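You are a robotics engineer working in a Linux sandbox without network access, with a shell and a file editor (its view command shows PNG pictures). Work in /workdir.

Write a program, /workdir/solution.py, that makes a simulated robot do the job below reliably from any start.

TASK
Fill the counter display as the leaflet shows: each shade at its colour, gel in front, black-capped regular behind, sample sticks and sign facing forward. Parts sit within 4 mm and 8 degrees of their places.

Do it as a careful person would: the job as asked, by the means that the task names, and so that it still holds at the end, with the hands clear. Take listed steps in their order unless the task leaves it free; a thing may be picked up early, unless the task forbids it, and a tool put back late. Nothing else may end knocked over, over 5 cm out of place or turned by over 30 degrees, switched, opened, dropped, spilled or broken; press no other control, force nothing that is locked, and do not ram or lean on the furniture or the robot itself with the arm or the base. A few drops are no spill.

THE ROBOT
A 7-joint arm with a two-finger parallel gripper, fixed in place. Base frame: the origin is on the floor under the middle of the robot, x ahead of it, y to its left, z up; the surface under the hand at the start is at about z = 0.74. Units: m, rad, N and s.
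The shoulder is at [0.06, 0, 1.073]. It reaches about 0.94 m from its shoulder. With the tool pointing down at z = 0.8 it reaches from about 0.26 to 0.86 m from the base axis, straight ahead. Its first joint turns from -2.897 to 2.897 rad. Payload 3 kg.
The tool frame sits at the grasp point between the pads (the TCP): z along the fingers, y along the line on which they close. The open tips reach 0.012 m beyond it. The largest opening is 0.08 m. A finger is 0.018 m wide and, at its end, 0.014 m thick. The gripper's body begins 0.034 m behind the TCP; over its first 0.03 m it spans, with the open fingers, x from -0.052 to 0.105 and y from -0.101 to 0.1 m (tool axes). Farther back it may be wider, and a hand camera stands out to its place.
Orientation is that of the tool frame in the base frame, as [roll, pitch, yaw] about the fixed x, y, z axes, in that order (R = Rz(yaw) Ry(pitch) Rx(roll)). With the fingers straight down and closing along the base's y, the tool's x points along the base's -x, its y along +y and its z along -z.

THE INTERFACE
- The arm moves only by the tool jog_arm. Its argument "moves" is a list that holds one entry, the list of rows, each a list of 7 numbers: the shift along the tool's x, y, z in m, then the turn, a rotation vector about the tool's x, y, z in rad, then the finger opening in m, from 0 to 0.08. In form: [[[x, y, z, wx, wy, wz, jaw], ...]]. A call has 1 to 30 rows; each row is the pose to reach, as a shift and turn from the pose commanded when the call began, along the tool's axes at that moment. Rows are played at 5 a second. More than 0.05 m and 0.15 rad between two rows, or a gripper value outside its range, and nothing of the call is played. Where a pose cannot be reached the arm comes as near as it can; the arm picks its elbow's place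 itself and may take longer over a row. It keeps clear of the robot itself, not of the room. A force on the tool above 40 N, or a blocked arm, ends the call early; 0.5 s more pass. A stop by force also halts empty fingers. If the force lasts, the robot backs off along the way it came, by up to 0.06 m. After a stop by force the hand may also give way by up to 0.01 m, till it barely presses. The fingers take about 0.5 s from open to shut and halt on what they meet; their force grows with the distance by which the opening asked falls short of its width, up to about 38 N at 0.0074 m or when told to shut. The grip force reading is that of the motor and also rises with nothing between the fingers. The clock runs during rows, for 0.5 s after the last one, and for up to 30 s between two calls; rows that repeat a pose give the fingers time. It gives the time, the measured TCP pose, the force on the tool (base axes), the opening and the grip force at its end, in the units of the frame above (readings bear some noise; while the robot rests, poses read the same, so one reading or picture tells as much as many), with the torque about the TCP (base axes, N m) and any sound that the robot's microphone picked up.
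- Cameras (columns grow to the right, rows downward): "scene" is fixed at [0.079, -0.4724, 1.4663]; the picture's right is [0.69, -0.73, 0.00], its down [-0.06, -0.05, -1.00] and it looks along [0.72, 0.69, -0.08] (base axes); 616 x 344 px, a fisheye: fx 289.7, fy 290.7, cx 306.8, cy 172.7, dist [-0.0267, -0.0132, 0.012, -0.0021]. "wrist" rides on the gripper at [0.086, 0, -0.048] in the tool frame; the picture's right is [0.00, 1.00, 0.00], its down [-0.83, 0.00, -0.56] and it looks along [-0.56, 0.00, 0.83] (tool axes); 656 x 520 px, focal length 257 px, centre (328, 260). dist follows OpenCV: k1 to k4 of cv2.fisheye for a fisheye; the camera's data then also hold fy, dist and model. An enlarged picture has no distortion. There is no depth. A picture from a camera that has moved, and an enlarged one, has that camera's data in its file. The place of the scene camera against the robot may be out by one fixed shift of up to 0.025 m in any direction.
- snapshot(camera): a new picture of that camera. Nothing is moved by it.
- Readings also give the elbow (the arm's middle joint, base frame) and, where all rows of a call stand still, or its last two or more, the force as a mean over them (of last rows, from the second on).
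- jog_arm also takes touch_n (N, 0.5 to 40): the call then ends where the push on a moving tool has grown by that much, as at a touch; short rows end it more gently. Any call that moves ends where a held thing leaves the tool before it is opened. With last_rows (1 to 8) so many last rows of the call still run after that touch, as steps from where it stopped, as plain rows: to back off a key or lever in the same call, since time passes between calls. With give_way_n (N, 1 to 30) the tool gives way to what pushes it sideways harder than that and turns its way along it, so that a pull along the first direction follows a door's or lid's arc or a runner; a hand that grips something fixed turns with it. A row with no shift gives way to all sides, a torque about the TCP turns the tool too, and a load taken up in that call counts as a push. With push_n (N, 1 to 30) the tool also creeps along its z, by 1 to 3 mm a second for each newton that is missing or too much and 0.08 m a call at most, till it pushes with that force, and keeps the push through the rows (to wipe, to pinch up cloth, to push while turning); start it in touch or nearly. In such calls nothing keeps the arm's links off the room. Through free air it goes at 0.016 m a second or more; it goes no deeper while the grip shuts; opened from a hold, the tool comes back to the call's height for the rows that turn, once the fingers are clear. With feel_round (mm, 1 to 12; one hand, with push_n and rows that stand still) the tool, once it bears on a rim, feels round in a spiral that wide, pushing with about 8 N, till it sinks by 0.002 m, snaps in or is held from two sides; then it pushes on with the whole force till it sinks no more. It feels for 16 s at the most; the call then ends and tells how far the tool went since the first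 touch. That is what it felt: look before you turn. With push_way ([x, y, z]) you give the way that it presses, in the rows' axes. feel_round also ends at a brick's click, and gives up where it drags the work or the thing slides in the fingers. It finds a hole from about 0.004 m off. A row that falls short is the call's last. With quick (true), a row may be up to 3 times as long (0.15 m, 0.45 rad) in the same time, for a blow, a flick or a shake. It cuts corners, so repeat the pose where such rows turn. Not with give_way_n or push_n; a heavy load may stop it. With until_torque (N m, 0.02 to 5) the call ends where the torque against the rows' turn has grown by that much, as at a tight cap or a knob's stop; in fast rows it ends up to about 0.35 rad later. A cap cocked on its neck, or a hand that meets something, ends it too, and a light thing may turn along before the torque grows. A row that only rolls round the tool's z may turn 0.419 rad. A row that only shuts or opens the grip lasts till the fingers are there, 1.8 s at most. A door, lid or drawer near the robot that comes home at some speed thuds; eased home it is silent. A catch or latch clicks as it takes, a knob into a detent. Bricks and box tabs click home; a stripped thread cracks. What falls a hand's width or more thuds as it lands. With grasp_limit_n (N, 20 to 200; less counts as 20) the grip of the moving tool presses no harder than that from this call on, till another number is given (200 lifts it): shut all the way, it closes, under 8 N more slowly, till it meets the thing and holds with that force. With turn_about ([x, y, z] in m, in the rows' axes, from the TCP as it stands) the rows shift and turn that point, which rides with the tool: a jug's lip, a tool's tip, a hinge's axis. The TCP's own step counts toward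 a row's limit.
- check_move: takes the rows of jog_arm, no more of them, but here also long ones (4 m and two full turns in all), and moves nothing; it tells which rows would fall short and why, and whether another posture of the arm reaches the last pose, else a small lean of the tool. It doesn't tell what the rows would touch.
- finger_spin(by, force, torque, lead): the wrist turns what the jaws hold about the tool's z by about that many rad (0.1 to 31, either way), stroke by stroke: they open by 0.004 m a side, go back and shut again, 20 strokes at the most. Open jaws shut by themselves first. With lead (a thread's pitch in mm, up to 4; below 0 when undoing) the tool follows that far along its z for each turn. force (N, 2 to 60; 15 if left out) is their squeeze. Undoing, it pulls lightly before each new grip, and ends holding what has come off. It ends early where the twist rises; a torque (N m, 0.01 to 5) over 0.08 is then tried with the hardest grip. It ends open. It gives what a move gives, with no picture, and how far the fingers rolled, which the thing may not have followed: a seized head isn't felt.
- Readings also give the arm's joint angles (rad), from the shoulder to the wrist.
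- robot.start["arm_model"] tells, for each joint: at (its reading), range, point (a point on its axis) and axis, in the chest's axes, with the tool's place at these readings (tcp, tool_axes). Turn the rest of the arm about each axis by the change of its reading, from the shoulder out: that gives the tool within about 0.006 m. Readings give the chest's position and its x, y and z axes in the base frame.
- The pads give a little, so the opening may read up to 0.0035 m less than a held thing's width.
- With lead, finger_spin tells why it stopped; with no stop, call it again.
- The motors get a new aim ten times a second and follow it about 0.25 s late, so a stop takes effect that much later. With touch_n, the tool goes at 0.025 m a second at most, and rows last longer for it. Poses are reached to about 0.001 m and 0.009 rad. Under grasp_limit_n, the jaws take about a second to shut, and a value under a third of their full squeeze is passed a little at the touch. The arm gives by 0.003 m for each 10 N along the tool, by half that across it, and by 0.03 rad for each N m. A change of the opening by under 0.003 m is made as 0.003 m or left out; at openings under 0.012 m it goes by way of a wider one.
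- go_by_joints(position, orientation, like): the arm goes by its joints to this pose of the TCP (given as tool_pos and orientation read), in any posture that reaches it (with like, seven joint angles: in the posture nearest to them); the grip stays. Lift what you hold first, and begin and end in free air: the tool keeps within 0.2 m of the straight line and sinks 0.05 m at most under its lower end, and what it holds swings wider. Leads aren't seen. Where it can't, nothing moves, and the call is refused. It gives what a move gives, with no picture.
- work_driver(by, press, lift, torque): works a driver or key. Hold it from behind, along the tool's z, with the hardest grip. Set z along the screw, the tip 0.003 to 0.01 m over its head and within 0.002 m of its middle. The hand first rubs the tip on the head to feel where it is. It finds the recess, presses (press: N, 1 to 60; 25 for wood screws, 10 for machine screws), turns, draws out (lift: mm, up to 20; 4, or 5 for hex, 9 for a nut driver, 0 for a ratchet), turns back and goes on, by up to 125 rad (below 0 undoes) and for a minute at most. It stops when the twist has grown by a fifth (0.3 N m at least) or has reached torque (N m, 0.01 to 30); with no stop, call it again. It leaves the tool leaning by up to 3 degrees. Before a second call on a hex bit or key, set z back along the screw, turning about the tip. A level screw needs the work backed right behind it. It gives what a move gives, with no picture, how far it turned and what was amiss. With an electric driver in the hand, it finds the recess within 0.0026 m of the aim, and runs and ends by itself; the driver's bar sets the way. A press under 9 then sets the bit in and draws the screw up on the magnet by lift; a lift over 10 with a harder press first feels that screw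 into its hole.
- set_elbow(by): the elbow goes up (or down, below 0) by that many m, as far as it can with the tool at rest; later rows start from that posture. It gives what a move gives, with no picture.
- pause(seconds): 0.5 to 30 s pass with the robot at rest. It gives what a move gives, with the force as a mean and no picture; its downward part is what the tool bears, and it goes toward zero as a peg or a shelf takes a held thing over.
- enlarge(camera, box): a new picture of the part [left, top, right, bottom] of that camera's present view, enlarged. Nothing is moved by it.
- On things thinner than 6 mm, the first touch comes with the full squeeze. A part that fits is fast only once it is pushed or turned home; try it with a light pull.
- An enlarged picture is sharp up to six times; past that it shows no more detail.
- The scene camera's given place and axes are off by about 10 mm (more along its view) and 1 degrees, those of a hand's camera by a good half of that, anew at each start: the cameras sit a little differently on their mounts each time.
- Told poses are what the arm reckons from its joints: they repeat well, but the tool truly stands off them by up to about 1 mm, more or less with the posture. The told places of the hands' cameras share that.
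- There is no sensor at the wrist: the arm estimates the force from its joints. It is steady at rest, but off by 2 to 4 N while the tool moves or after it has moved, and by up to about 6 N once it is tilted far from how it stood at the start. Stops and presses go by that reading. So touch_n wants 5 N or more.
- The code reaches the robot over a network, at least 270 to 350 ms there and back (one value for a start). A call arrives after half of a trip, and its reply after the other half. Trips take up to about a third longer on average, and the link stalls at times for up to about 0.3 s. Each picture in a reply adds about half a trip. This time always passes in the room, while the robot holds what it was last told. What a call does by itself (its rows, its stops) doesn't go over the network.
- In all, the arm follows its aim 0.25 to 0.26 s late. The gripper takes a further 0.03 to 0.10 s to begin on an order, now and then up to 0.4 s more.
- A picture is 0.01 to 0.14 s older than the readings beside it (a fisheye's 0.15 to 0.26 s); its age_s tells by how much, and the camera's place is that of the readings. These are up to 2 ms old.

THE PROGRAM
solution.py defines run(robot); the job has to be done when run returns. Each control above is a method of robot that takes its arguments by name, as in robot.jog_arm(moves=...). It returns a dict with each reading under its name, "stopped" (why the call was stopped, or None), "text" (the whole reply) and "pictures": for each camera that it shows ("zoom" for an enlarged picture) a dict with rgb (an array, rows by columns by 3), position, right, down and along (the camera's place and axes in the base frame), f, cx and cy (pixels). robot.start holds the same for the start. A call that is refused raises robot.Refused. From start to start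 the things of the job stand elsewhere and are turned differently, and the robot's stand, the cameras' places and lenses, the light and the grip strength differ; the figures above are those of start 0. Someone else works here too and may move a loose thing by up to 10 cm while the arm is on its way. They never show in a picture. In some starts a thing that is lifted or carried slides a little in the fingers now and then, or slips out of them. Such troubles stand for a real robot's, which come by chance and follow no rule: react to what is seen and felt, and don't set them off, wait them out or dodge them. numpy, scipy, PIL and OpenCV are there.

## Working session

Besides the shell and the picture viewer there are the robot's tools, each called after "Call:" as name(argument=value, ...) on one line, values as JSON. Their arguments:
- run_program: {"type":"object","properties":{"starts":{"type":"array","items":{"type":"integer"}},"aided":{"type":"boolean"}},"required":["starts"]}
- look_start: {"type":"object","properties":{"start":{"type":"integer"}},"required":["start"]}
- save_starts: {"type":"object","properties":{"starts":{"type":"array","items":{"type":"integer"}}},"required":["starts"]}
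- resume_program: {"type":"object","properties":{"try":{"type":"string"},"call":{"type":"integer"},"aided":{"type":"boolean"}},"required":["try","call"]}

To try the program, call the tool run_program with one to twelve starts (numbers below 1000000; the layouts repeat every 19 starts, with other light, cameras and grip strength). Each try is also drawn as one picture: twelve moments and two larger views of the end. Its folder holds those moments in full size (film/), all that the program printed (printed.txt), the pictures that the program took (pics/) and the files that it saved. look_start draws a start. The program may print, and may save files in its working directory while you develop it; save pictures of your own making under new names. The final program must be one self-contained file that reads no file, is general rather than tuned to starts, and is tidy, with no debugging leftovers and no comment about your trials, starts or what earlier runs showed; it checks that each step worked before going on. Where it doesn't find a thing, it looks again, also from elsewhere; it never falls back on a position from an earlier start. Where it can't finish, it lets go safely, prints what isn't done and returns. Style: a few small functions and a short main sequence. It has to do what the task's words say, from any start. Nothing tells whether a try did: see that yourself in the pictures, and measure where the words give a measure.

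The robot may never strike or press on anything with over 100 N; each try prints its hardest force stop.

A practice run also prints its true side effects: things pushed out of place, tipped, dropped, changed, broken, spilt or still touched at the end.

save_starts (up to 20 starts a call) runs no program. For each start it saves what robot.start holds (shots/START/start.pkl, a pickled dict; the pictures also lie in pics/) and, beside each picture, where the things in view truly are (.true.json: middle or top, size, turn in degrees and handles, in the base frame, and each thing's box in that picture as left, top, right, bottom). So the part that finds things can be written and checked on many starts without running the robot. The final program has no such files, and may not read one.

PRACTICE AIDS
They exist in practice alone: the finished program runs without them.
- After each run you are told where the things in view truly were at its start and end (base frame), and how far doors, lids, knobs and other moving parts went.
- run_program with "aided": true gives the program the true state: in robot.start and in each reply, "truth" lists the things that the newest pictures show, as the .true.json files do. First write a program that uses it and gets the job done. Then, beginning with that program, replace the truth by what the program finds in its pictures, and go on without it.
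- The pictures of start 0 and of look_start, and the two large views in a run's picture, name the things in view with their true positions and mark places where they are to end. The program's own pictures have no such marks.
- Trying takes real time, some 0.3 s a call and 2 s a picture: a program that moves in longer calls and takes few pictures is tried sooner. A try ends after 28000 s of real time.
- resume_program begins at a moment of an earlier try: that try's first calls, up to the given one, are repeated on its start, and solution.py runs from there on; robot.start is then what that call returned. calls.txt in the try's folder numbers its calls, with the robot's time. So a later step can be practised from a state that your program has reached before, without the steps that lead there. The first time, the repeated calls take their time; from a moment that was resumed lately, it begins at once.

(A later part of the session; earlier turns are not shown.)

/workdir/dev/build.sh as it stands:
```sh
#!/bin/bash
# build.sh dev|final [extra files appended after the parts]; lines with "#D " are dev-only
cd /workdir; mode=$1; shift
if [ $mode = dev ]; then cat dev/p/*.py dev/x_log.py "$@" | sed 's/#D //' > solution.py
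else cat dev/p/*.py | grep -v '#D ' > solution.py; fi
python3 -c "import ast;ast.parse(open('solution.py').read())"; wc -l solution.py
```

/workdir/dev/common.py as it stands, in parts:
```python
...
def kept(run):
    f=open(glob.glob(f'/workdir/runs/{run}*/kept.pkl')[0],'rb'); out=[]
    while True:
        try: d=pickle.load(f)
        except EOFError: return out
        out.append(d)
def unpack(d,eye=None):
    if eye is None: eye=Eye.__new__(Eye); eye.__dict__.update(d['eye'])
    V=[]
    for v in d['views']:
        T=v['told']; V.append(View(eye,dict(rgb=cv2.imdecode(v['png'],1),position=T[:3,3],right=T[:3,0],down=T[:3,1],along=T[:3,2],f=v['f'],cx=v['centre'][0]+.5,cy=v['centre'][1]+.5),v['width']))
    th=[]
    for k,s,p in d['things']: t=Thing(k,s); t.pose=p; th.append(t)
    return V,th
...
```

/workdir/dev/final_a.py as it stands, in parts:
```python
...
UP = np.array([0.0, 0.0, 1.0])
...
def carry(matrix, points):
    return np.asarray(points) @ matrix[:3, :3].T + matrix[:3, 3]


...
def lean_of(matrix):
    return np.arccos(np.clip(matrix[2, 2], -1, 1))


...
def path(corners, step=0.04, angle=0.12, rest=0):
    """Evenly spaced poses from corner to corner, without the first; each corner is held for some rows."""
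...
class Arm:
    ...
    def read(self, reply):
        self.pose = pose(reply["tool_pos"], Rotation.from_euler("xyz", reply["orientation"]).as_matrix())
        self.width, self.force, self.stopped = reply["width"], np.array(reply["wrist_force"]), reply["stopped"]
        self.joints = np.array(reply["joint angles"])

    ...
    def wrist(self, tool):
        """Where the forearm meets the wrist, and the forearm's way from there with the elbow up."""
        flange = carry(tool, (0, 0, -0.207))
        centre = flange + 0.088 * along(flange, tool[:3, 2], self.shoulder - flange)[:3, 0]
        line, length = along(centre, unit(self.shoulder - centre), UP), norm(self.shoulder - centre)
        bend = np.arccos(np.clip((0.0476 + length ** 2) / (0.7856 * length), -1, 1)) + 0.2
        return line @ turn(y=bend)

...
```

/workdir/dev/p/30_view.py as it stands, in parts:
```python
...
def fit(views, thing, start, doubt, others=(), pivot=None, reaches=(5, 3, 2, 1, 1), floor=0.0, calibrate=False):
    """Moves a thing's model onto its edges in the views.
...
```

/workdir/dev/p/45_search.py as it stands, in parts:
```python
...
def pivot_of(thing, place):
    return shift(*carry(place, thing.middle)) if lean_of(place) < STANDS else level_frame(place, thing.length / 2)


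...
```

Call:
run_program(starts=[228,230,231,240,245], aided=false)

```text
start 228: the program ran to its end; ended at 968 s after 425 calls; force stops 0; side effects: none; picture: runs/023_start228/film.png
truly, at the start (base frame, m): stepped counter display middle [0.541, 0.413, 0.774], turned -45.0 degrees; pink gel tester middle [0.54, 0.128, 0.779], turned 71.0 degrees; pink regular tester middle [0.442, 0.605, 0.79], turned -45.0 degrees; pink sample stick middle [0.803, 0.353, 0.798], turned -45.0 degrees; orange gel tester middle [0.624, 0.144, 0.779], turned 80.0 degrees; orange regular tester middle [0.281, 0.678, 0.756], turned -133.0 degrees; orange sample stick middle [0.48, 0.675, 0.798], turned -45.0 degrees; yellow gel tester middle [0.318, 0.392, 0.779], turned -21.0 degrees; yellow regular tester middle [0.721, 0.101, 0.782], turned -115.0 degrees; yellow sample stick middle [0.833, 0.322, 0.798], turned -45.0 degrees; green gel tester middle [0.385, 0.672, 0.787], turned -132.0 degrees; green regular tester middle [0.776, 0.27, 0.79], turned -62.0 degrees; green sample stick middle [0.511, 0.645, 0.798], turned -45.0 degrees; blue gel tester middle [0.396, 0.559, 0.787], turned -62.0 degrees; blue regular tester middle [0.722, 0.326, 0.79], turned -131.0 degrees; blue sample stick middle [0.45, 0.706, 0.798], turned -45.0 degrees
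truly, at the end (base frame, m): stepped counter display middle [0.541, 0.413, 0.774], turned -45.0 degrees; pink gel tester middle [0.423, 0.451, 0.797], turned 41.0 degrees; pink regular tester middle [0.458, 0.485, 0.818], turned 14.0 degrees; pink sample stick middle [0.487, 0.515, 0.834], turned -45.0 degrees; orange gel tester middle [0.455, 0.42, 0.797], turned 79.0 degrees; orange regular tester middle [0.488, 0.454, 0.818], turned 84.0 degrees; orange sample stick middle [0.518, 0.483, 0.834], turned -45.0 degrees; yellow gel tester middle [0.486, 0.388, 0.797], turned -126.0 degrees; yellow regular tester middle [0.52, 0.422, 0.818], turned -114.0 degrees; yellow sample stick middle [0.549, 0.452, 0.834], turned -45.0 degrees; green gel tester middle [0.517, 0.357, 0.797], turned 152.0 degrees; green regular tester middle [0.551, 0.392, 0.818], turned -2.0 degrees; green sample stick middle [0.58, 0.421, 0.834], turned -45.0 degrees; blue gel tester middle [0.548, 0.327, 0.797], turned 43.0 degrees; blue regular tester middle [0.582, 0.36, 0.818], turned -177.0 degrees; blue sample stick middle [0.611, 0.39, 0.834], turned -45.0 degrees
The display is filled.

start 230: the program ran to its end; ended at 851 s after 370 calls; force stops 0; side effects: none; picture: runs/023_start230/film.png
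truly, at the start (base frame, m): stepped counter display middle [0.541, 0.413, 0.774], turned -45.0 degrees; pink gel tester middle [0.636, 0.209, 0.787], turned -151.0 degrees; pink regular tester middle [0.442, 0.605, 0.79], turned -45.0 degrees; pink sample stick middle [0.803, 0.353, 0.798], turned -45.0 degrees; orange gel tester middle [0.795, 0.169, 0.779], turned -135.0 degrees; orange regular tester middle [0.351, 0.603, 0.79], turned -11.0 degrees; orange sample stick middle [0.48, 0.675, 0.798], turned -45.0 degrees; yellow gel tester middle [0.334, 0.429, 0.779], turned 165.0 degrees; yellow regular tester middle [0.722, 0.108, 0.782], turned -11.0 degrees; yellow sample stick middle [0.833, 0.322, 0.798], turned -45.0 degrees; green gel tester middle [0.336, 0.71, 0.761], turned -131.0 degrees; green regular tester middle [0.831, 0.207, 0.782], turned -30.0 degrees; green sample stick middle [0.511, 0.645, 0.798], turned -45.0 degrees; blue gel tester middle [0.396, 0.559, 0.787], turned -62.0 degrees; blue regular tester middle [0.732, 0.315, 0.79], turned -28.0 degrees; blue sample stick middle [0.45, 0.706, 0.798], turned -45.0 degrees
truly, at the end (base frame, m): stepped counter display middle [0.541, 0.413, 0.774], turned -45.0 degrees; pink gel tester middle [0.424, 0.452, 0.797], turned 134.0 degrees; pink regular tester middle [0.458, 0.486, 0.818], turned 15.0 degrees; pink sample stick middle [0.487, 0.515, 0.834], turned -45.0 degrees; orange gel tester middle [0.455, 0.422, 0.797], turned -58.0 degrees; orange regular tester middle [0.488, 0.455, 0.818], turned -26.0 degrees; orange sample stick middle [0.518, 0.484, 0.834], turned -45.0 degrees; yellow gel tester middle [0.486, 0.39, 0.797], turned 76.0 degrees; yellow regular tester middle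 [0.52, 0.424, 0.818], turned -86.0 degrees; yellow sample stick middle [0.549, 0.453, 0.834], turned -45.0 degrees; green gel tester middle [0.518, 0.359, 0.797], turned -94.0 degrees; green regular tester middle [0.551, 0.393, 0.818], turned -29.0 degrees; green sample stick middle [0.58, 0.421, 0.834], turned -45.0 degrees; blue gel tester middle [0.548, 0.328, 0.797], turned 28.0 degrees; blue regular tester middle [0.582, 0.362, 0.818], turned -57.0 degrees; blue sample stick middle [0.611, 0.39, 0.834], turned -45.0 degrees
The display is filled.

start 231: the program ran to its end; ended at 1046 s after 439 calls; force stops 0; side effects: none; picture: runs/023_start231/film.png
truly, at the start (base frame, m): stepped counter display middle [0.541, 0.413, 0.774], turned -45.0 degrees; pink gel tester middle [0.608, 0.136, 0.779], turned -62.0 degrees; pink regular tester middle [0.442, 0.605, 0.79], turned -45.0 degrees; pink sample stick middle [0.803, 0.353, 0.798], turned -45.0 degrees; orange gel tester middle [0.729, 0.11, 0.779], turned 3.0 degrees; orange regular tester middle [0.296, 0.682, 0.754], turned 9.0 degrees; orange sample stick middle [0.48, 0.675, 0.798], turned -45.0 degrees; yellow gel tester middle [0.305, 0.403, 0.779], turned -94.0 degrees; yellow regular tester middle [0.67, 0.081, 0.782], turned -96.0 degrees; yellow sample stick middle [0.833, 0.322, 0.798], turned -45.0 degrees; green gel tester middle [0.418, 0.667, 0.787], turned 84.0 degrees; green regular tester middle [0.776, 0.27, 0.79], turned -62.0 degrees; green sample stick middle [0.511, 0.645, 0.798], turned -45.0 degrees; blue gel tester middle [0.396, 0.559, 0.787], turned -62.0 degrees; blue regular tester middle [0.732, 0.315, 0.79], turned -28.0 degrees; blue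 sample stick middle [0.45, 0.706, 0.798], turned -45.0 degrees
truly, at the end (base frame, m): stepped counter display middle [0.541, 0.413, 0.774], turned -45.0 degrees; pink gel tester middle [0.424, 0.452, 0.797], turned -92.0 degrees; pink regular tester middle [0.459, 0.486, 0.818], turned 14.0 degrees; pink sample stick middle [0.487, 0.515, 0.834], turned -45.0 degrees; orange gel tester middle [0.456, 0.421, 0.797], turned 78.0 degrees; orange regular tester middle [0.489, 0.456, 0.818], turned -10.0 degrees; orange sample stick middle [0.518, 0.484, 0.834], turned -45.0 degrees; yellow gel tester middle [0.487, 0.39, 0.797], turned -169.0 degrees; yellow regular tester middle [0.52, 0.423, 0.818], turned -111.0 degrees; yellow sample stick middle [0.549, 0.453, 0.834], turned -45.0 degrees; green gel tester middle [0.517, 0.359, 0.797], turned 24.0 degrees; green regular tester middle [0.552, 0.393, 0.818], turned -124.0 degrees; green sample stick middle [0.58, 0.421, 0.834], turned -45.0 degrees; blue gel tester middle [0.549, 0.328, 0.797], turned 14.0 degrees; blue regular tester middle [0.583, 0.361, 0.818], turned -44.0 degrees; blue sample stick middle [0.611, 0.39, 0.834], turned -45.0 degrees
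green regular: the arm was stopped (stopped in row 4: the held thing left the tool; the commanded pose is now the measured one)
The display is filled.

start 240: the program ran to its end; ended at 1530 s after 602 calls; force stops 2, the hardest at 42 N; side effects: none; picture: runs/023_start240/film.png
truly, at the start (base frame, m): stepped counter display middle [0.378, -0.505, 0.774], turned -135.0 degrees; pink gel tester middle [0.233, -0.651, 0.787], turned -135.0 degrees; pink regular tester middle [0.569, -0.407, 0.79], turned -135.0 degrees; pink sample stick middle [0.317, -0.767, 0.798], turned -135.0 degrees; orange gel tester middle [0.01, -0.585, 0.779], turned -92.0 degrees; orange regular tester middle [0.585, -0.337, 0.79], turned 129.0 degrees; orange sample stick middle [0.64, -0.445, 0.798], turned -135.0 degrees; yellow gel tester middle [0.362, -0.272, 0.779], turned 115.0 degrees; yellow regular tester middle [0.073, -0.573, 0.756], turned 46.0 degrees; yellow sample stick middle [0.287, -0.798, 0.798], turned -135.0 degrees; green gel tester middle [0.644, -0.354, 0.787], turned -52.0 degrees; green regular tester middle [0.186, -0.78, 0.782], turned 27.0 degrees; green sample stick middle [0.609, -0.475, 0.798], turned -135.0 degrees; blue gel tester middle [0.515, -0.335, 0.787], turned 142.0 degrees; blue regular tester middle [0.279, -0.697, 0.79], turned -118.0 degrees; blue sample stick middle [0.67, -0.415, 0.798], turned -135.0 degrees
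truly, at the end (base frame, m): stepped counter display middle [0.378, -0.505, 0.774], turned -135.0 degrees; pink gel tester middle [0.416, -0.389, 0.797], turned 165.0 degrees; pink regular tester middle [0.45, -0.423, 0.818], turned -76.0 degrees; pink sample stick middle [0.479, -0.451, 0.834], turned -135.0 degrees; orange gel tester middle [0.385, -0.42, 0.797], turned -19.0 degrees; orange regular tester middle [0.418, -0.453, 0.818], turned -97.0 degrees; orange sample stick middle [0.448, -0.482, 0.834], turned -135.0 degrees; yellow gel tester middle [0.354, -0.451, 0.797], turned -20.0 degrees; yellow regular tester middle [0.388, -0.485, 0.818], turned 72.0 degrees; yellow sample stick middle [0.417, -0.514, 0.834], turned -135.0 degrees; green gel tester middle [0.323, -0.482, 0.797], turned -81.0 degrees; green regular tester middle [0.356, -0.516, 0.818], turned 42.0 degrees; green sample stick middle [0.383, -0.542, 0.834], turned -135.0 degrees; blue gel tester middle [0.292, -0.513, 0.797], turned -128.0 degrees; blue regular tester middle [0.326, -0.547, 0.818], turned -134.0 degrees; blue sample stick middle [0.354, -0.576, 0.834], turned -135.0 degrees
green stick: the arm was stopped (stopped in row 21: the held thing left the tool; the commanded pose is now the measured one)
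yellow regular: the hand met something on its way to the yellow regular
orange gel: the arm was stopped (stopped in row 4: the held thing left the tool; the commanded pose is now the measured one)
purple gel: the arm was stopped (stopped in row 5: the held thing left the tool; the commanded pose is now the measured one)
The display is filled.

start 245: the program ran to its end; ended at 990 s after 418 calls; force stops 0; side effects: none; picture: runs/023_start245/film.png
truly, at the start (base frame, m): stepped counter display middle [0.625, -0.09, 0.774], turned -90.0 degrees; pink gel tester middle [0.625, -0.295, 0.787], turned -90.0 degrees; pink regular tester middle [0.69, 0.115, 0.79], turned -90.0 degrees; pink sample stick middle [0.767, -0.318, 0.798], turned -90.0 degrees; orange gel tester middle [0.625, -0.358, 0.787], turned -124.0 degrees; orange regular tester middle [0.614, 0.191, 0.79], turned -101.0 degrees; orange sample stick middle [0.767, 0.138, 0.798], turned -90.0 degrees; yellow gel tester middle [0.437, 0.08, 0.779], turned 169.0 degrees; yellow regular tester middle [0.619, -0.47, 0.782], turned -91.0 degrees; yellow sample stick middle [0.767, -0.361, 0.798], turned -90.0 degrees; green gel tester middle [0.715, 0.266, 0.756], turned 179.0 degrees; green regular tester middle [0.69, -0.358, 0.79], turned -107.0 degrees; green sample stick middle [0.767, 0.095, 0.798], turned -90.0 degrees; blue gel tester middle [0.625, 0.115, 0.787], turned -107.0 degrees; blue regular tester middle [0.69, -0.295, 0.79], turned -73.0 degrees; blue sample stick middle [0.767, 0.181, 0.798], turned -90.0 degrees
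truly, at the end (base frame, m): stepped counter display middle [0.625, -0.09, 0.774], turned -90.0 degrees; pink gel tester middle [0.569, 0.02, 0.797], turned -165.0 degrees; pink regular tester middle [0.618, 0.02, 0.818], turned -31.0 degrees; pink sample stick middle [0.658, 0.02, 0.834], turned -90.0 degrees; orange gel tester middle [0.569, -0.024, 0.797], turned -117.0 degrees; orange regular tester middle [0.617, -0.025, 0.818], turned 94.0 degrees; orange sample stick middle [0.658, -0.024, 0.834], turned -90.0 degrees; yellow gel tester middle [0.569, -0.069, 0.797], turned -11.0 degrees; yellow regular tester middle [0.618, -0.069, 0.818], turned -167.0 degrees; yellow sample stick middle [0.658, -0.068, 0.834], turned -90.0 degrees; green gel tester middle [0.57, -0.112, 0.797], turned 14.0 degrees; green regular tester middle [0.618, -0.112, 0.818], turned -138.0 degrees; green sample stick middle [0.658, -0.112, 0.834], turned -90.0 degrees; blue gel tester middle [0.569, -0.157, 0.797], turned -3.0 degrees; blue regular tester middle [0.617, -0.157, 0.818], turned -135.0 degrees; blue sample stick middle [0.658, -0.156, 0.834], turned -90.0 degrees
orange gel: the arm was stopped (stopped in row 7: the held thing left the tool; the commanded pose is now the measured one)
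The display is filled.
```

```bash
cd /workdir/runs; ls 023_start240 023_start240/film; ls 023_start240/pics | tail -4; cat > ../dev/ends.py <<'EOF'
import sys,glob,numpy as np,cv2
from PIL import Image
ims=[]
for r in sys.argv[1:]:
  for d in sorted(glob.glob(f'/workdir/runs/{r}*')):
    f=sorted(glob.glob(d+'/pics/*wrist.png'),key=lambda p:int(p.split('/')[-1].split('_')[0]))[-1]
    a=np.array(Image.open(f).convert('RGB'))[::-1,::-1][175:455,180:480]
    a=cv2.resize(a,None,fx=1.45,fy=1.45,interpolation=cv2.INTER_CUBIC); cv2.putText(a,d.split('/')[-1],(5,18),0,.6,(255,0,0),2); ims.append(a)
while len(ims)%3: ims.append(ims[0]*0)
Image.fromarray(np.vstack([np.hstack(ims[i:i+3]) for i in range(0,len(ims),3)])).save('/workdir/dev/m.png')
EOF
python ../dev/ends.py 023_
```

```text
023_start240:
calls.txt
film
film.png
pics
printed.txt
solution.py

023_start240/film:
00_0s.png
01_69s.png
02_104s.png
03_151s.png
04_221s.png
05_339s.png
06_547s.png
07_763s.png
08_994s.png
09_1163s.png
10_1360s.png
11_1530s.png
657_wrist.json
657_wrist.png
659_wrist.json
659_wrist.png
```

View /workdir/dev/m.png

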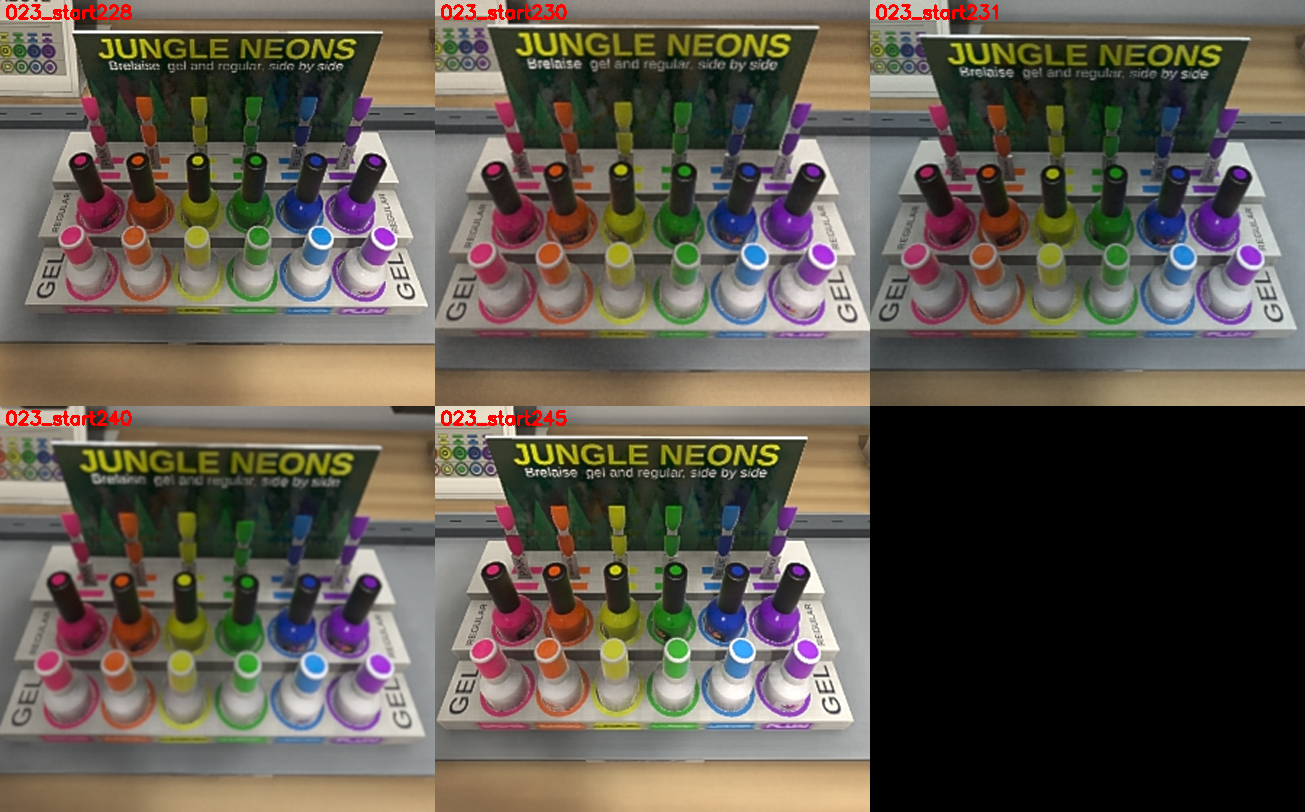

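```bash
cd /workdir/runs; cat 023_start240/printed.txt | cut -c1-200; head -3 023_start240/calls.txt; grep -av "jog_arm$\|snapshot$\|enlarge$\|check_move$" 023_start240/calls.txt | head; echo; grep -a "^\[\(7[5-9]\|8[0-9]\|9[0-9]\|11[0-9]\|12[0-9]\)\]" 021_start109/log.txt | grep -av "  seat" | cut -c1-250; grep -a "  ! " 0*/log.txt | grep -a "40 N\|force" | cut -c1-220
```

```text
green stick: the arm was stopped (stopped in row 21: the held thing left the tool; the commanded pose is now the measured one)
yellow regular: the hand met something on its way to the yellow regular
orange gel: the arm was stopped (stopped in row 4: the held thing left the tool; the commanded pose is now the measured one)
purple gel: the arm was stopped (stopped in row 5: the held thing left the tool; the commanded pose is now the measured one)
The display is filled.
1 0.2 s snapshot
2 4.0 s jog_arm
3 4.3 s snapshot
132 345.1 s go_by_joints
174 475.1 s go_by_joints
196 525.8 s go_by_joints
273 711.8 s go_by_joints
318 846.5 s go_by_joints
350 918.7 s go_by_joints
528 1347.9 s go_by_joints
563 1436.8 s go_by_joints

[82]   display 0.89 [-0.01  0.04  0.25]
[82]   found pink stick 0.87 [118.5  -59.57  39.85 111.21  -9.16  -4.54]
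[82]   found green regular 0.80 [321.86  62.42  16.    69.11  71.52  70.43]
[82]   found blue gel 0.88 [-161.44 -134.3    16.16   92.08    0.37    0.27]
[82] pink stick 1.52 take (110 -118 20 h-9 t7>-19) leave (29 -195 15 h-113 t15>66)
[85]   look 0.88 [-0.01 -0.04 -0.12 -0.01  0.1  -0.  ]
[88]   dip -2.43 [ 0.3 -0.1  0.4] False
[90]   grip 11.50 [0.4 0.  0.4] [ 1.24  0.64 -0.15  2.12  0.36  0.29 -0.64]
[94]   ! jog_arm stopped in row 8: the force on the tool passed its limit at 40 N (the readings are from after the stop); the commanded pose is now the measured one []
[94]   set down 0.69
[119]   display 0.91 [ 0.11  0.09 -0.  ]
[119]   found pink stick 0.85 [  86.96 -211.53    3.85   61.02  -81.56  -81.03]
[119]   found green regular 0.80 [321.86  62.39  16.11  68.86  71.53  70.69]
[119]   found blue gel 0.87 [-161.33 -134.32   16.36   92.1     0.32    0.22]
[119] pink stick 3.28 take (-1 -185 21 h74 t40>-106) leave (112 -225 87 h30 t60>30)
[123]   look 0.87 [ 0.45 -0.55 -0.72 -0.   -0.01  0.  ]
[126]   dip -5.16 [ 0.3 -0.2  2.2] True
[128]   grip 11.10 [ 0.8 -0.7  2.6] [ 1.84  0.6  -0.47  2.31 -0.9   0.58 -0.6 ]
009_start15/log.txt:[33]   ! jog_arm stopped in row 17: the force on the tool changed by as much as was asked; the commanded pose now lies on the row's line, as far along as the tool got []
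009_start15/log.txt:[46]   ! jog_arm stopped in row 17: the force on the tool changed by as much as was asked; the commanded pose now lies on the row's line, as far along as the tool got []
009_start15/log.txt:[59]   ! jog_arm stopped in row 18: the force on the tool changed by as much as was asked; the commanded pose now lies on the row's line, as far along as the tool got []
009_start15/log.txt:[89]   ! jog_arm stopped in row 17: the force on the tool changed by as much as was asked; the commanded pose now lies on the row's line, as far along as the tool got []
009_start15/log.txt:[114]   ! jog_arm stopped in row 19: the force on the tool changed by as much as was asked; the commanded pose now lies on the row's line, as far along as the tool got []
009_start15/log.txt:[133]   ! jog_arm stopped in row 18: the force on the tool changed by as much as was asked; the commanded pose now lies on the row's line, as far along as the tool got []
009_start15/log.txt:[147]   ! jog_arm stopped in row 16: the force on the tool changed by as much as was asked; the commanded pose now lies on the row's line, as far along as the tool got []
009_start15/log.txt:[161]   ! jog_arm stopped in row 14: the force on the tool changed by as much as was asked; the commanded pose now lies on the row's line, as far along as the tool got []
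009_start15/log.txt:[174]   ! jog_arm stopped in row 13: the force on the tool changed by as much as was asked; the commanded pose now lies on the row's line, as far along as the tool got []
009_start15/log.txt:[188]   ! jog_arm stopped in row 5: the force on the tool changed by as much as was asked; the commanded pose now lies on the row's line, as far along as the tool got []
009_start15/log.txt:[201]   ! jog_arm stopped in row 16: the force on the tool changed by as much as was asked; the commanded pose now lies on the row's line, as far along as the tool got []
009_start15/log.txt:[214]   ! jog_arm stopped in row 12: the force on the tool changed by as much as was asked; the commanded pose now lies on the row's line, as far along as the tool got []
009_start15/log.txt:[229]   ! jog_arm stopped in row 13: the force on the tool changed by as much as was asked; the commanded pose now lies on the row's line, as far along as the tool got []
009_start15/log.txt:[242]   ! jog_arm stopped in row 13: the force on the tool changed by as much as was asked; the commanded pose now lies on the row's line, as far along as the tool got []
009_start15/log.txt:[257]   ! jog_arm stopped in row 13: the force on the tool changed by as much as was asked; the commanded pose now lies on the row's line, as far along as the tool got []
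009_start15/log.txt:[271]   ! jog_arm stopped in row 14: the force on the tool changed by as much as was asked; the commanded pose now lies on the row's line, as far along as the tool got []
014_start43/log.txt:[122]   ! jog_arm stopped in row 18: the force on the tool passed its limit at 79 N (the readings are from after the stop); the commanded pose is now the measured one []
020_start102/log.txt:[404]   ! jog_arm stopped in row 1: the force on the tool passed its limit at 92 N (the readings are from after the stop); the commanded pose is now the measured one []
020_start106/log.txt:[607]   ! jog_arm stopped in row 21: the force on the tool passed its limit at 59 N (the readings are from after the stop); the commanded pose is now the measured one []
021_start109/log.txt:[94]   ! jog_arm stopped in row 8: the force on the tool passed its limit at 40 N (the readings are from after the stop); the commanded pose is now the measured one []
```

View /workdir/runs/023_start240/film.png

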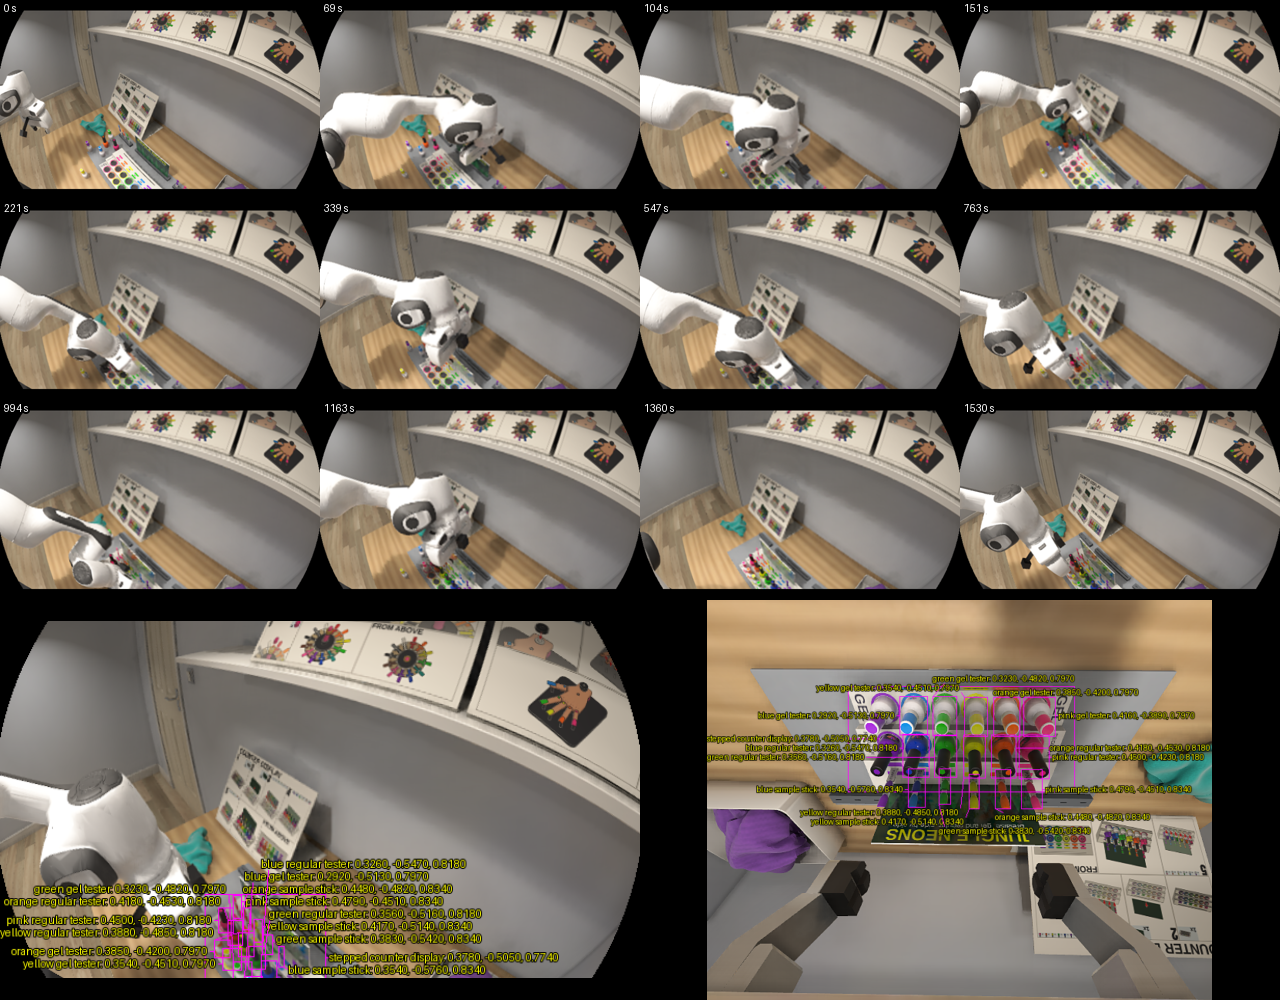

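```bash
cd /workdir/dev; ./build.sh dev
```

```text
1465 solution.py
```

Call:
run_program(starts=[240], aided=true)

```text
start 240: the program ran to its end; ended at 1047 s after 438 calls; force stops 0; side effects: none; picture: runs/024_start240/film.png
truly, at the start (base frame, m): stepped counter display middle [0.378, -0.505, 0.774], turned -135.0 degrees; pink gel tester middle [0.233, -0.651, 0.787], turned -135.0 degrees; pink regular tester middle [0.569, -0.407, 0.79], turned -135.0 degrees; pink sample stick middle [0.317, -0.767, 0.798], turned -135.0 degrees; orange gel tester middle [0.01, -0.585, 0.779], turned -92.0 degrees; orange regular tester middle [0.585, -0.337, 0.79], turned 129.0 degrees; orange sample stick middle [0.64, -0.445, 0.798], turned -135.0 degrees; yellow gel tester middle [0.362, -0.272, 0.779], turned 115.0 degrees; yellow regular tester middle [0.073, -0.573, 0.756], turned 46.0 degrees; yellow sample stick middle [0.287, -0.798, 0.798], turned -135.0 degrees; green gel tester middle [0.644, -0.354, 0.787], turned -52.0 degrees; green regular tester middle [0.186, -0.78, 0.782], turned 27.0 degrees; green sample stick middle [0.609, -0.475, 0.798], turned -135.0 degrees; blue gel tester middle [0.515, -0.335, 0.787], turned 142.0 degrees; blue regular tester middle [0.279, -0.697, 0.79], turned -118.0 degrees; blue sample stick middle [0.67, -0.415, 0.798], turned -135.0 degrees
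truly, at the end (base frame, m): stepped counter display middle [0.378, -0.505, 0.774], turned -135.0 degrees; pink gel tester middle [0.417, -0.389, 0.797], turned 150.0 degrees; pink regular tester middle [0.451, -0.423, 0.818], turned -76.0 degrees; pink sample stick middle [0.479, -0.451, 0.834], turned -135.0 degrees; orange gel tester middle [0.386, -0.42, 0.797], turned -17.0 degrees; orange regular tester middle [0.419, -0.454, 0.818], turned 54.0 degrees; orange sample stick middle [0.448, -0.483, 0.834], turned -135.0 degrees; yellow gel tester middle [0.354, -0.451, 0.797], turned -16.0 degrees; yellow regular tester middle [0.389, -0.485, 0.818], turned 69.0 degrees; yellow sample stick middle [0.417, -0.514, 0.834], turned -135.0 degrees; green gel tester middle [0.323, -0.482, 0.797], turned -126.0 degrees; green regular tester middle [0.356, -0.516, 0.818], turned 42.0 degrees; green sample stick middle [0.385, -0.545, 0.834], turned -135.0 degrees; blue gel tester middle [0.292, -0.513, 0.797], turned -128.0 degrees; blue regular tester middle [0.326, -0.547, 0.818], turned -148.0 degrees; blue sample stick middle [0.355, -0.576, 0.834], turned -135.0 degrees
yellow regular: the hand met something on its way to the yellow regular
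The display is filled.
```

```bash
cd /workdir/dev; cp final_a.py ../solution.py; grep -a -B5 -A2 "passed its limit\|blocked" ../runs/024_start240/log.txt | grep -av "  seat" | cut -c1-200; grep -a "TROUBLE\|set down\|  dip" ../runs/024_start240/log.txt | cut -c1-120
```

```text
[185]   look 0.93 [ 1.5  -1.18 -0.01 -0.52 -1.15  0.01]
[188]   grip 31.40 [1.3 1.2 2.5] [-1.2   0.75 -0.29  1.85  0.06  0.76 -0.71]
[192]   set down 0.03
[194] yellow regular 2.01 take (54 -194 19 h78 t50>-102) leave (-317 -198 68 h120 t40>120)
[198]   look 0.74 [ 0.63  1.94  1.23  6.01 -0.42 -0.  ]
[200]   blocked [ 3.16 -0.27 -2.12 -0.08  0.09 -0.03] [2.3 0.9 1.4] stopped in row 11: the force o
[200] TROUBLE the hand met something on its way to the yellow regular
[225]   display 0.81 [-0.14  0.02  0.11]
[192]   set down 0.03
[200] TROUBLE the hand met something on its way to the yellow regular
[240]   set down 0.27
[254]   set down 0.05
```

```bash
cd /workdir/dev; cat > t56.py <<'EOF'
exec(open('/workdir/dev/common.py').read())
import os
R=[]
for folder in sorted(glob.glob('/workdir/runs/0[12]*')):
    run=os.path.basename(folder)
    if not os.path.exists(folder+'/kept.pkl') or int(run[:3])<12: continue
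    for d in kept(run):
        if d['tag']=='look' and d['things'][0][0] in('gel','regular') and lean_of(d['things'][0][2])>1:
            V,th=unpack(d); p=th[0]; t=d['truth'].get(f'{p.shade} {p.kind} tester')
            out=[]
            for doubt in ((8,3,8,5,8,.5),(8,1,8,1,8,.5),(8,.5,8,.3,8,.5)):
                P,s=fit(V,p,p.pose,doubt,(),pivot_of(p,p.pose),(10,6,3,2,1.5,1))
                out.append('%5.1f %5.1f %.2f'%(np.degrees(lean_of(P)),carry(P,UP*(p.length-.015))[2]*1000-740,s))
            print(run,d['call'],p.name[:10],'| prior %5.1f %5.1f'%(np.degrees(lean_of(p.pose)),carry(p.pose,UP*(p.length-.015))[2]*1000-740),'|',' | '.join(out),'| true',t and (t['tilt'],round(t['centre'][2]*1000-740)))
EOF
timeout 550 python t56.py
```

```text
Traceback (most recent call last):
  File "/workdir/dev/t56.py", line 9, in <module>
    V,th=unpack(d); p=th[0]; t=d['truth'].get(f'{p.shade} {p.kind} tester')
                               ^^^^^^^^^^^^^^
AttributeError: 'list' object has no attribute 'get'
```

```bash
cd /workdir/dev; sed -i "s/t=d\['truth'\].get(/T=d['truth']; T=T if isinstance(T,dict) else {x['name']:x for x in T or []}; t=T.get(/" t56.py; timeout 550 python t56.py | sed 's/_start/ /'
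```

```text
012 21 283 green gel | prior  84.2  23.2 |  81.2  25.6 0.96 |  82.4  25.1 0.95 |  84.2  23.3 0.72 | true (82, 21)
012 21 298 green gel | prior  84.3  23.5 |  89.1  17.0 0.94 |  84.3  23.5 0.42 |  84.3  23.8 0.41 | true (90, 16)
012 21 301 green gel | prior  89.1  17.0 |  89.2  16.9 0.93 |  89.1  16.9 0.93 |  89.1  16.9 0.93 | true (90, 16)
012 22 148 orange reg | prior  93.2  15.9 |  95.8  12.4 0.82 |  93.3  14.6 0.81 |  93.2  15.5 0.71 | true (98, 14)
012 22 160 orange reg | prior  93.3  14.1 |  90.1  16.1 0.82 |  93.3  13.7 0.86 |  93.3  13.9 0.86 | true (90, 16)
012 22 172 orange reg | prior  93.1  16.4 |  97.7  11.3 0.79 |  93.1  15.0 0.65 |  93.1  15.6 0.61 | true (98, 15)
012 22 175 orange reg | prior  97.7  11.3 |  97.8  10.9 0.86 |  97.8  10.9 0.85 |  97.8  11.0 0.86 | true (98, 15)
012 22 187 orange reg | prior  97.5  11.4 |  97.9  10.9 0.86 |  97.9  11.0 0.86 |  97.6  11.2 0.89 | true (98, 14)
012 22 202 orange reg | prior  97.7  12.7 |  97.8  11.2 0.93 |  97.8  11.2 0.92 |  97.7  11.3 0.91 | true (98, 15)
012 22 205 orange reg | prior  97.8  11.2 |  97.8  10.9 0.91 |  97.8  10.9 0.92 |  97.8  11.0 0.90 | true (98, 15)
012 22 217 orange reg | prior  97.8  12.7 |  94.8  12.4 0.88 |  97.4  11.3 0.81 |  97.8  11.5 0.74 | true (90, 16)
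012 22 220 orange reg | prior  94.7  12.5 |  90.1  16.2 0.84 |  94.5  12.7 0.84 |  94.7  12.6 0.84 | true (90, 16)
012 22 232 orange reg | prior  94.8  12.9 |  97.8  11.0 0.88 |  95.0  13.0 0.65 |  94.9  13.0 0.70 | true (98, 15)
012 22 386 purple gel | prior  92.3  14.7 |  91.3  14.4 0.96 |  91.9  14.4 0.96 |  92.3  14.5 0.96 | true None
012 22 408 purple gel | prior  91.1  15.5 |  90.1  15.8 0.93 |  90.7  15.7 0.93 |  91.0  15.6 0.93 | true (90, 16)
012 22 446 orange reg | prior  97.9  10.3 |  95.6  10.8 0.88 |  97.6  10.2 0.89 |  97.9  10.2 0.89 | true (98, 15)
012 23 567 purple reg | prior  98.4  10.9 |  98.8   9.7 0.75 |  98.3  10.6 0.77 |  98.4  10.8 0.78 | true None
012 23 585 purple reg | prior  98.0  10.8 |  95.7  11.2 0.74 |  97.6  10.7 0.75 |  98.0  10.5 0.74 | true None
012 25 164 yellow reg | prior  90.8  17.6 |  90.3  17.0 0.81 |  90.5  17.1 0.80 |  90.8  17.2 0.76 | true (90, 16)
012 25 177 yellow reg | prior  91.1  15.5 |  90.3  16.8 0.77 |  91.3  15.8 0.78 |  91.2  15.7 0.77 | true (90, 16)
012 25 189 yellow reg | prior  91.2  16.3 |  90.3  17.0 0.79 |  91.2  16.1 0.81 |  91.2  16.2 0.82 | true (90, 16)
012 25 201 yellow reg | prior  91.3  16.3 |  90.3  17.1 0.78 |  91.0  16.4 0.78 |  91.2  16.3 0.79 | true (90, 16)
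012 25 213 yellow reg | prior  91.2  16.3 |  90.3  17.0 0.80 |  90.9  16.5 0.79 |  91.2  16.2 0.78 | true (90, 16)
012 25 225 yellow reg | prior  91.3  16.5 |  90.3  17.1 0.80 |  90.9  16.6 0.79 |  91.2  16.4 0.78 | true (90, 16)
012 25 237 yellow reg | prior  91.4  16.0 |  90.3  17.0 0.79 |  91.3  16.0 0.77 |  91.4  16.0 0.77 | true (90, 16)
012 25 249 yellow reg | prior  91.5  16.0 |  90.3  17.0 0.78 |  91.3  16.0 0.80 |  91.4  16.0 0.81 | true (90, 16)
012 25 261 yellow reg | prior  91.6  16.0 |  90.3  16.9 0.77 |  91.6  15.6 0.81 |  91.6  15.8 0.81 | true (90, 16)
012 25 273 yellow reg | prior  92.0  14.7 |  97.9  12.0 0.86 |  92.4  15.1 0.57 |  92.0  14.7 0.53 | true (98, 15)
012 25 381 green gel | prior  91.0  16.2 |  90.1  17.4 0.97 |  90.3  17.3 0.95 |  90.9  16.6 0.94 | true (90, 16)
012 25 441 yellow reg | prior  90.3  15.2 |  89.0  17.0 0.89 |  90.2  15.4 0.82 |  90.3  15.2 0.81 | true (90, 16)
017 42 261 purple reg | prior  98.0  11.1 |  98.0  10.9 0.85 |  98.0  11.0 0.84 |  98.0  11.0 0.85 | true (98, 15)
017 42 274 purple reg | prior  90.0  16.8 |  88.8  16.3 0.80 |  90.0  16.1 0.85 |  90.0  16.4 0.84 | true (98, 15)
017 44 184 yellow reg | prior  91.2  15.1 |  90.5  16.3 0.78 |  90.9  15.9 0.78 |  91.2  15.4 0.78 | true (90, 16)
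017 44 196 yellow reg | prior  90.0  16.5 |  90.8  15.2 0.87 |  90.1  15.8 0.84 |  90.0  16.2 0.77 | true (90, 16)
017 44 308 pink gel | prior  92.4  14.0 |  91.6  14.8 0.98 |  92.0  14.5 0.98 |  92.4  14.2 0.98 | true (92, 15)
017 44 369 green gel | prior  91.8  15.0 |  89.9  15.9 0.94 |  91.1  15.4 0.93 |  91.7  15.1 0.92 | true (90, 16)
017 52 1491 green regu | prior  92.1  14.9 |  93.0  13.7 0.79 |  92.2  14.3 0.80 |  92.1  14.6 0.80 | true (90, 16)
017 52 1504 green regu | prior  90.0  17.5 |  95.4  11.6 0.82 |  90.0  17.4 0.58 |  90.0  17.5 0.58 | true (98, 15)
017 52 1507 green regu | prior  95.4  11.6 |  95.8  11.7 0.86 |  95.5  11.8 0.86 |  95.4  11.7 0.86 | true (98, 15)
017 66 817 pink gel | prior  88.8  17.4 |  89.0  17.1 0.97 |  88.9  17.2 0.97 |  88.8  17.3 0.97 | true (90, 16)
017 66 880 green gel | prior  90.7  16.6 |  90.2  17.5 0.91 |  90.3  17.4 0.91 |  90.6  17.1 0.91 | true (90, 16)
017 66 892 green gel | prior  89.9  17.8 |  89.8  16.0 0.95 |  89.8  16.3 0.96 |  89.9  17.2 0.84 | true (90, 16)
017 66 940 purple gel | prior  90.6  16.8 |  89.3  16.6 0.98 |  90.1  16.5 0.98 |  90.5  16.6 0.98 | true None
017 66 975 purple gel | prior  91.8  15.5 |  91.3  14.7 0.98 |  91.7  14.7 0.97 |  91.8  15.0 0.96 | true None
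022 204 265 green regu | prior  91.0  16.0 |  90.6  15.6 0.94 |  91.1  15.5 0.88 |  91.0  15.7 0.89 | true (90, 16)
022 204 278 green regu | prior  90.1  17.6 |  94.8  11.9 0.88 |  90.1  17.0 0.60 |  90.1  17.4 0.58 | true (98, 15)
022 204 281 green regu | prior  94.8  11.9 |  95.4  11.9 0.93 |  94.9  12.0 0.93 |  94.8  12.0 0.93 | true (98, 15)
022 204 413 blue gel | prior  91.8  15.4 |  91.0  15.6 0.94 |  91.5  15.5 0.94 |  91.8  15.4 0.93 | true (92, 15)
024 240 185 yellow reg | prior  91.1  16.1 |  90.6  15.5 0.93 |  90.7  15.5 0.94 |  91.0  15.6 0.91 | true (90, 16)
024 240 198 yellow reg | prior  90.0  16.5 |  96.0  11.2 0.74 |  90.1  16.2 0.66 |  90.0  16.4 0.66 | true (98, 14)
024 240 246 yellow reg | prior  97.6  10.8 |  97.1  10.9 0.76 |  97.5  10.8 0.76 |  97.6  10.8 0.75 | true (98, 14)
```

```bash
cd /workdir/runs; grep -a -B3 -A2 "passed its limit" 014_start43/log.txt 020_start106/log.txt 020_start102/log.txt -h | cut -c1-170; grep -a -h "blocked" 0[12]*/log.txt | cut -c1-130; awk '{ if (NR>1) printf "%s %s %.1f\n", $1, $4, $2-p; p=$2 }' 023_start240/calls.txt | sed -n '95,200p' | awk '{printf "%s:%s%s ", $1, substr($2,1,1), $3} END {print ""}'
```

```text
[119] orange stick 5.01 take (-227 70 27 h-17 t1>-13) leave (229 -194 18 h-118 t0>9)
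[120] make room ['pink regular', 'green gel', 'purple gel']
[120] pink regular 0.43 take (-205 66 82 h-0 t8>0) leave (400 -240 73 h0 t8>0)
[122]   ! jog_arm stopped in row 18: the force on the tool passed its limit at 79 N (the readings are from after the stop); the commanded pose is now the measured one []
[122] TROUBLE the arm was stopped (stopped in row 18: the force on the tool passed its limit at 79 N (the readings are from after the stop); the commanded pose is n
[144]   display 0.75 [-0.02 -0.06  0.14]
[144]   seat sign True 0.49 [-0.2  -2.32 -0.86] [ 2.98  0.15 -0.4 ]
--
[605]   found green stick 0.74 [ 30.76 -21.53  37.96 -61.94  -1.77   6.18]
[605]   found yellow gel 0.52 [-141.84 -189.81   -0.56    0.71    2.46  -98.56]
[605] green stick 2.58 take (27 26 81 h6 t28>9) leave (190 -234 17 h58 t0>-32)
[607]   ! jog_arm stopped in row 21: the force on the tool passed its limit at 59 N (the readings are from after the stop); the commanded pose is now the measured one []
[607] TROUBLE the arm was stopped (stopped in row 21: the force on the tool passed its limit at 59 N (the readings are from after the stop); the commanded pose is n
[630]   display 0.89 [0.16 0.07 0.06]
[630]   seat sign True 0.80 [-0.24  3.22 -0.44] [-3.11 -0.12 -0.05]
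--
[396] blue stick 1.94 take (-63 -122 23 h145 t7>-40) leave (-308 -231 18 h128 t0>121)
[400]   look 0.91 [-0.94 -0.04  0.75 -0.02 -0.12 -0.01]
[403]   dip -2.65 [-1.7 -2.8  2.3] True
[404]   ! jog_arm stopped in row 1: the force on the tool passed its limit at 92 N (the readings are from after the stop); the commanded pose is now the measured one []
[404]   grip 0.00 [-2.9 -7.4  8.8] [ 0.97  0.51 -0.14  2.37 -0.06  0.18 -2.4 ]
[404] TROUBLE the fingers missed the blue stick
[75]   ! jog_arm stopped in row 20: the arm was blocked (hand on something outside); the commanded pose is now the measured one []
[75] TROUBLE the arm was stopped (stopped in row 20: the arm was blocked (hand on something outside); the commanded pose is now th
[21]   ! jog_arm stopped in row 15: the arm was blocked; the commanded pose is now the measured one []
[21] TROUBLE the arm was stopped (stopped in row 15: the arm was blocked; the commanded pose is now the measured one)
[383]   blocked [ 0.13 -4.31 -6.86  0.04 -0.09  0.01] [-0.8  3.6  4.4] stopped in row 11: the force o
[320]   blocked [-32.64  -0.26 -29.82  -0.26  -0.16   0.16] [ 1.2 -1.9  0.5] it fell short
[200]   blocked [ 3.16 -0.27 -2.12 -0.08  0.09 -0.03] [2.3 0.9 1.4] stopped in row 11: the force o
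96:j1.9 97:e0.3 98:c0.7 99:j3.7 100:e0.4 101:j1.8 102:j2.8 103:j1.7 104:j4.9 105:j1.4 106:j1.6 107:j1.5 108:j3.2 109:j1.9 110:s0.3 111:j3.9 112:s0.3 113:j3.1 114:s0.3 115:j4.8 116:s0.4 117:j3.0 118:s0.3 119:j3.9 120:s0.3 121:j4.9 122:s0.3 123:j5.4 124:s0.4 125:j4.4 126:s0.4 127:j6.0 128:j1.7 129:s0.3 130:c30.5 131:j4.4 132:g1.8 133:c1.1 134:j5.8 135:j3.5 136:e0.4 137:j1.8 138:j2.8 139:j2.7 140:j1.8 141:j1.4 142:j5.9 143:j6.0 144:j1.4 145:j1.4 146:j2.3 147:j1.6 148:j1.9 149:j5.8 150:j1.9 151:j1.8 152:s0.4 153:j3.9 154:s0.3 155:j3.1 156:s0.3 157:j4.9 158:s0.3 159:j3.0 160:s0.4 161:j3.9 162:s0.3 163:j4.8 164:s0.4 165:j5.4 166:s0.3 167:j4.5 168:s0.4 169:j6.1 170:j1.6 171:s0.3 172:c26.2 173:j4.4 174:g3.5 175:c0.7 176:j5.8 177:j2.1 178:e0.4 179:j1.8 180:j2.9 181:j2.9 182:j1.8 183:j1.5 184:j5.8 185:j3.5 186:j1.4 187:e0.3 188:j2.3 189:j2.9 190:j4.6 191:j2.1 192:j1.8 193:e0.4 194:c0.5 195:j4.1 196:g1.1 197:c0.5 198:j5.3 199:e0.3 200:j1.9 201:j3.0 
```

```bash
cd /workdir; cat > solution.py <<'EOF'
def run(robot):
    print({k: robot.start[k] for k in ("stopped", "tool_pos", "wrist_force", "width")})
EOF
```

```text
(no output)
```

Call:
resume_program(try="023_start240", call=146, aided=true)

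```text
start 240: the program ran to its end; ended at 384 s after 0 calls; force stops 2, the hardest at 42 N; side effects: cd stick green is still touched; picture: runs/025_start240/film.png
truly, at the start (base frame, m): stepped counter display middle [0.378, -0.505, 0.774], turned -135.0 degrees; pink gel tester middle [0.233, -0.651, 0.787], turned -135.0 degrees; pink regular tester middle [0.569, -0.407, 0.79], turned -135.0 degrees; pink sample stick middle [0.317, -0.767, 0.798], turned -135.0 degrees; orange gel tester middle [0.01, -0.585, 0.779], turned -92.0 degrees; orange regular tester middle [0.585, -0.337, 0.79], turned 129.0 degrees; orange sample stick middle [0.64, -0.445, 0.798], turned -135.0 degrees; yellow gel tester middle [0.362, -0.272, 0.779], turned 115.0 degrees; yellow regular tester middle [0.073, -0.573, 0.756], turned 46.0 degrees; yellow sample stick middle [0.287, -0.798, 0.798], turned -135.0 degrees; green gel tester middle [0.644, -0.354, 0.787], turned -52.0 degrees; green regular tester middle [0.186, -0.78, 0.782], turned 27.0 degrees; green sample stick middle [0.609, -0.475, 0.798], turned -135.0 degrees; blue gel tester middle [0.515, -0.335, 0.787], turned 142.0 degrees; blue regular tester middle [0.279, -0.697, 0.79], turned -118.0 degrees; blue sample stick middle [0.67, -0.415, 0.798], turned -135.0 degrees
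truly, at the end (base frame, m): stepped counter display middle [0.378, -0.505, 0.774], turned -135.0 degrees; pink gel tester middle [0.233, -0.651, 0.787], turned -135.0 degrees; pink regular tester middle [0.569, -0.407, 0.79], turned -135.0 degrees; pink sample stick middle [0.479, -0.451, 0.834], turned -135.0 degrees; orange gel tester middle [0.01, -0.585, 0.779], turned -92.0 degrees; orange regular tester middle [0.585, -0.337, 0.79], turned 129.0 degrees; orange sample stick middle [0.448, -0.482, 0.834], turned -135.0 degrees; yellow gel tester middle [0.362, -0.272, 0.779], turned 115.0 degrees; yellow regular tester middle [0.073, -0.573, 0.756], turned 46.0 degrees; yellow sample stick middle [0.417, -0.514, 0.834], turned -135.0 degrees; green gel tester middle [0.644, -0.354, 0.787], turned -52.0 degrees; green regular tester middle [0.186, -0.78, 0.782], turned 27.0 degrees; green sample stick middle [0.18, -0.476, 0.744], turned -59.0 degrees; blue gel tester middle [0.515, -0.335, 0.787], turned 142.0 degrees; blue regular tester middle [0.279, -0.697, 0.79], turned -118.0 degrees; purple gel tester middle [0.539, -0.245, 0.787], turned 91.0 degrees
{'stopped': "stopped in row 7: the force on the tool changed by as much as was asked; the commanded pose now lies on the row's line, as far along as the tool got", 'tool_pos': [0.1663, -0.484, 0.7523], 'wrist_force': [0.4, 1.4, 0.9], 'width': 0.0113}
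```

```bash
cd /workdir; cp dev/final_a.py solution.py
```

```text
(no output)
```

```bash
cd /workdir; cat > solution.py <<'EOF'
def run(robot):
    print({k: robot.start[k] for k in ("stopped", "tool_pos", "orientation", "wrist_force", "width")})
EOF
ls runs/023_start240/pics | sed -n '60,100p' | grep zoom.png | tr '\n' ' '
```

```text
166_zoom.png 213_zoom.png 223_zoom.png 230_zoom.png 236_zoom.png 
```

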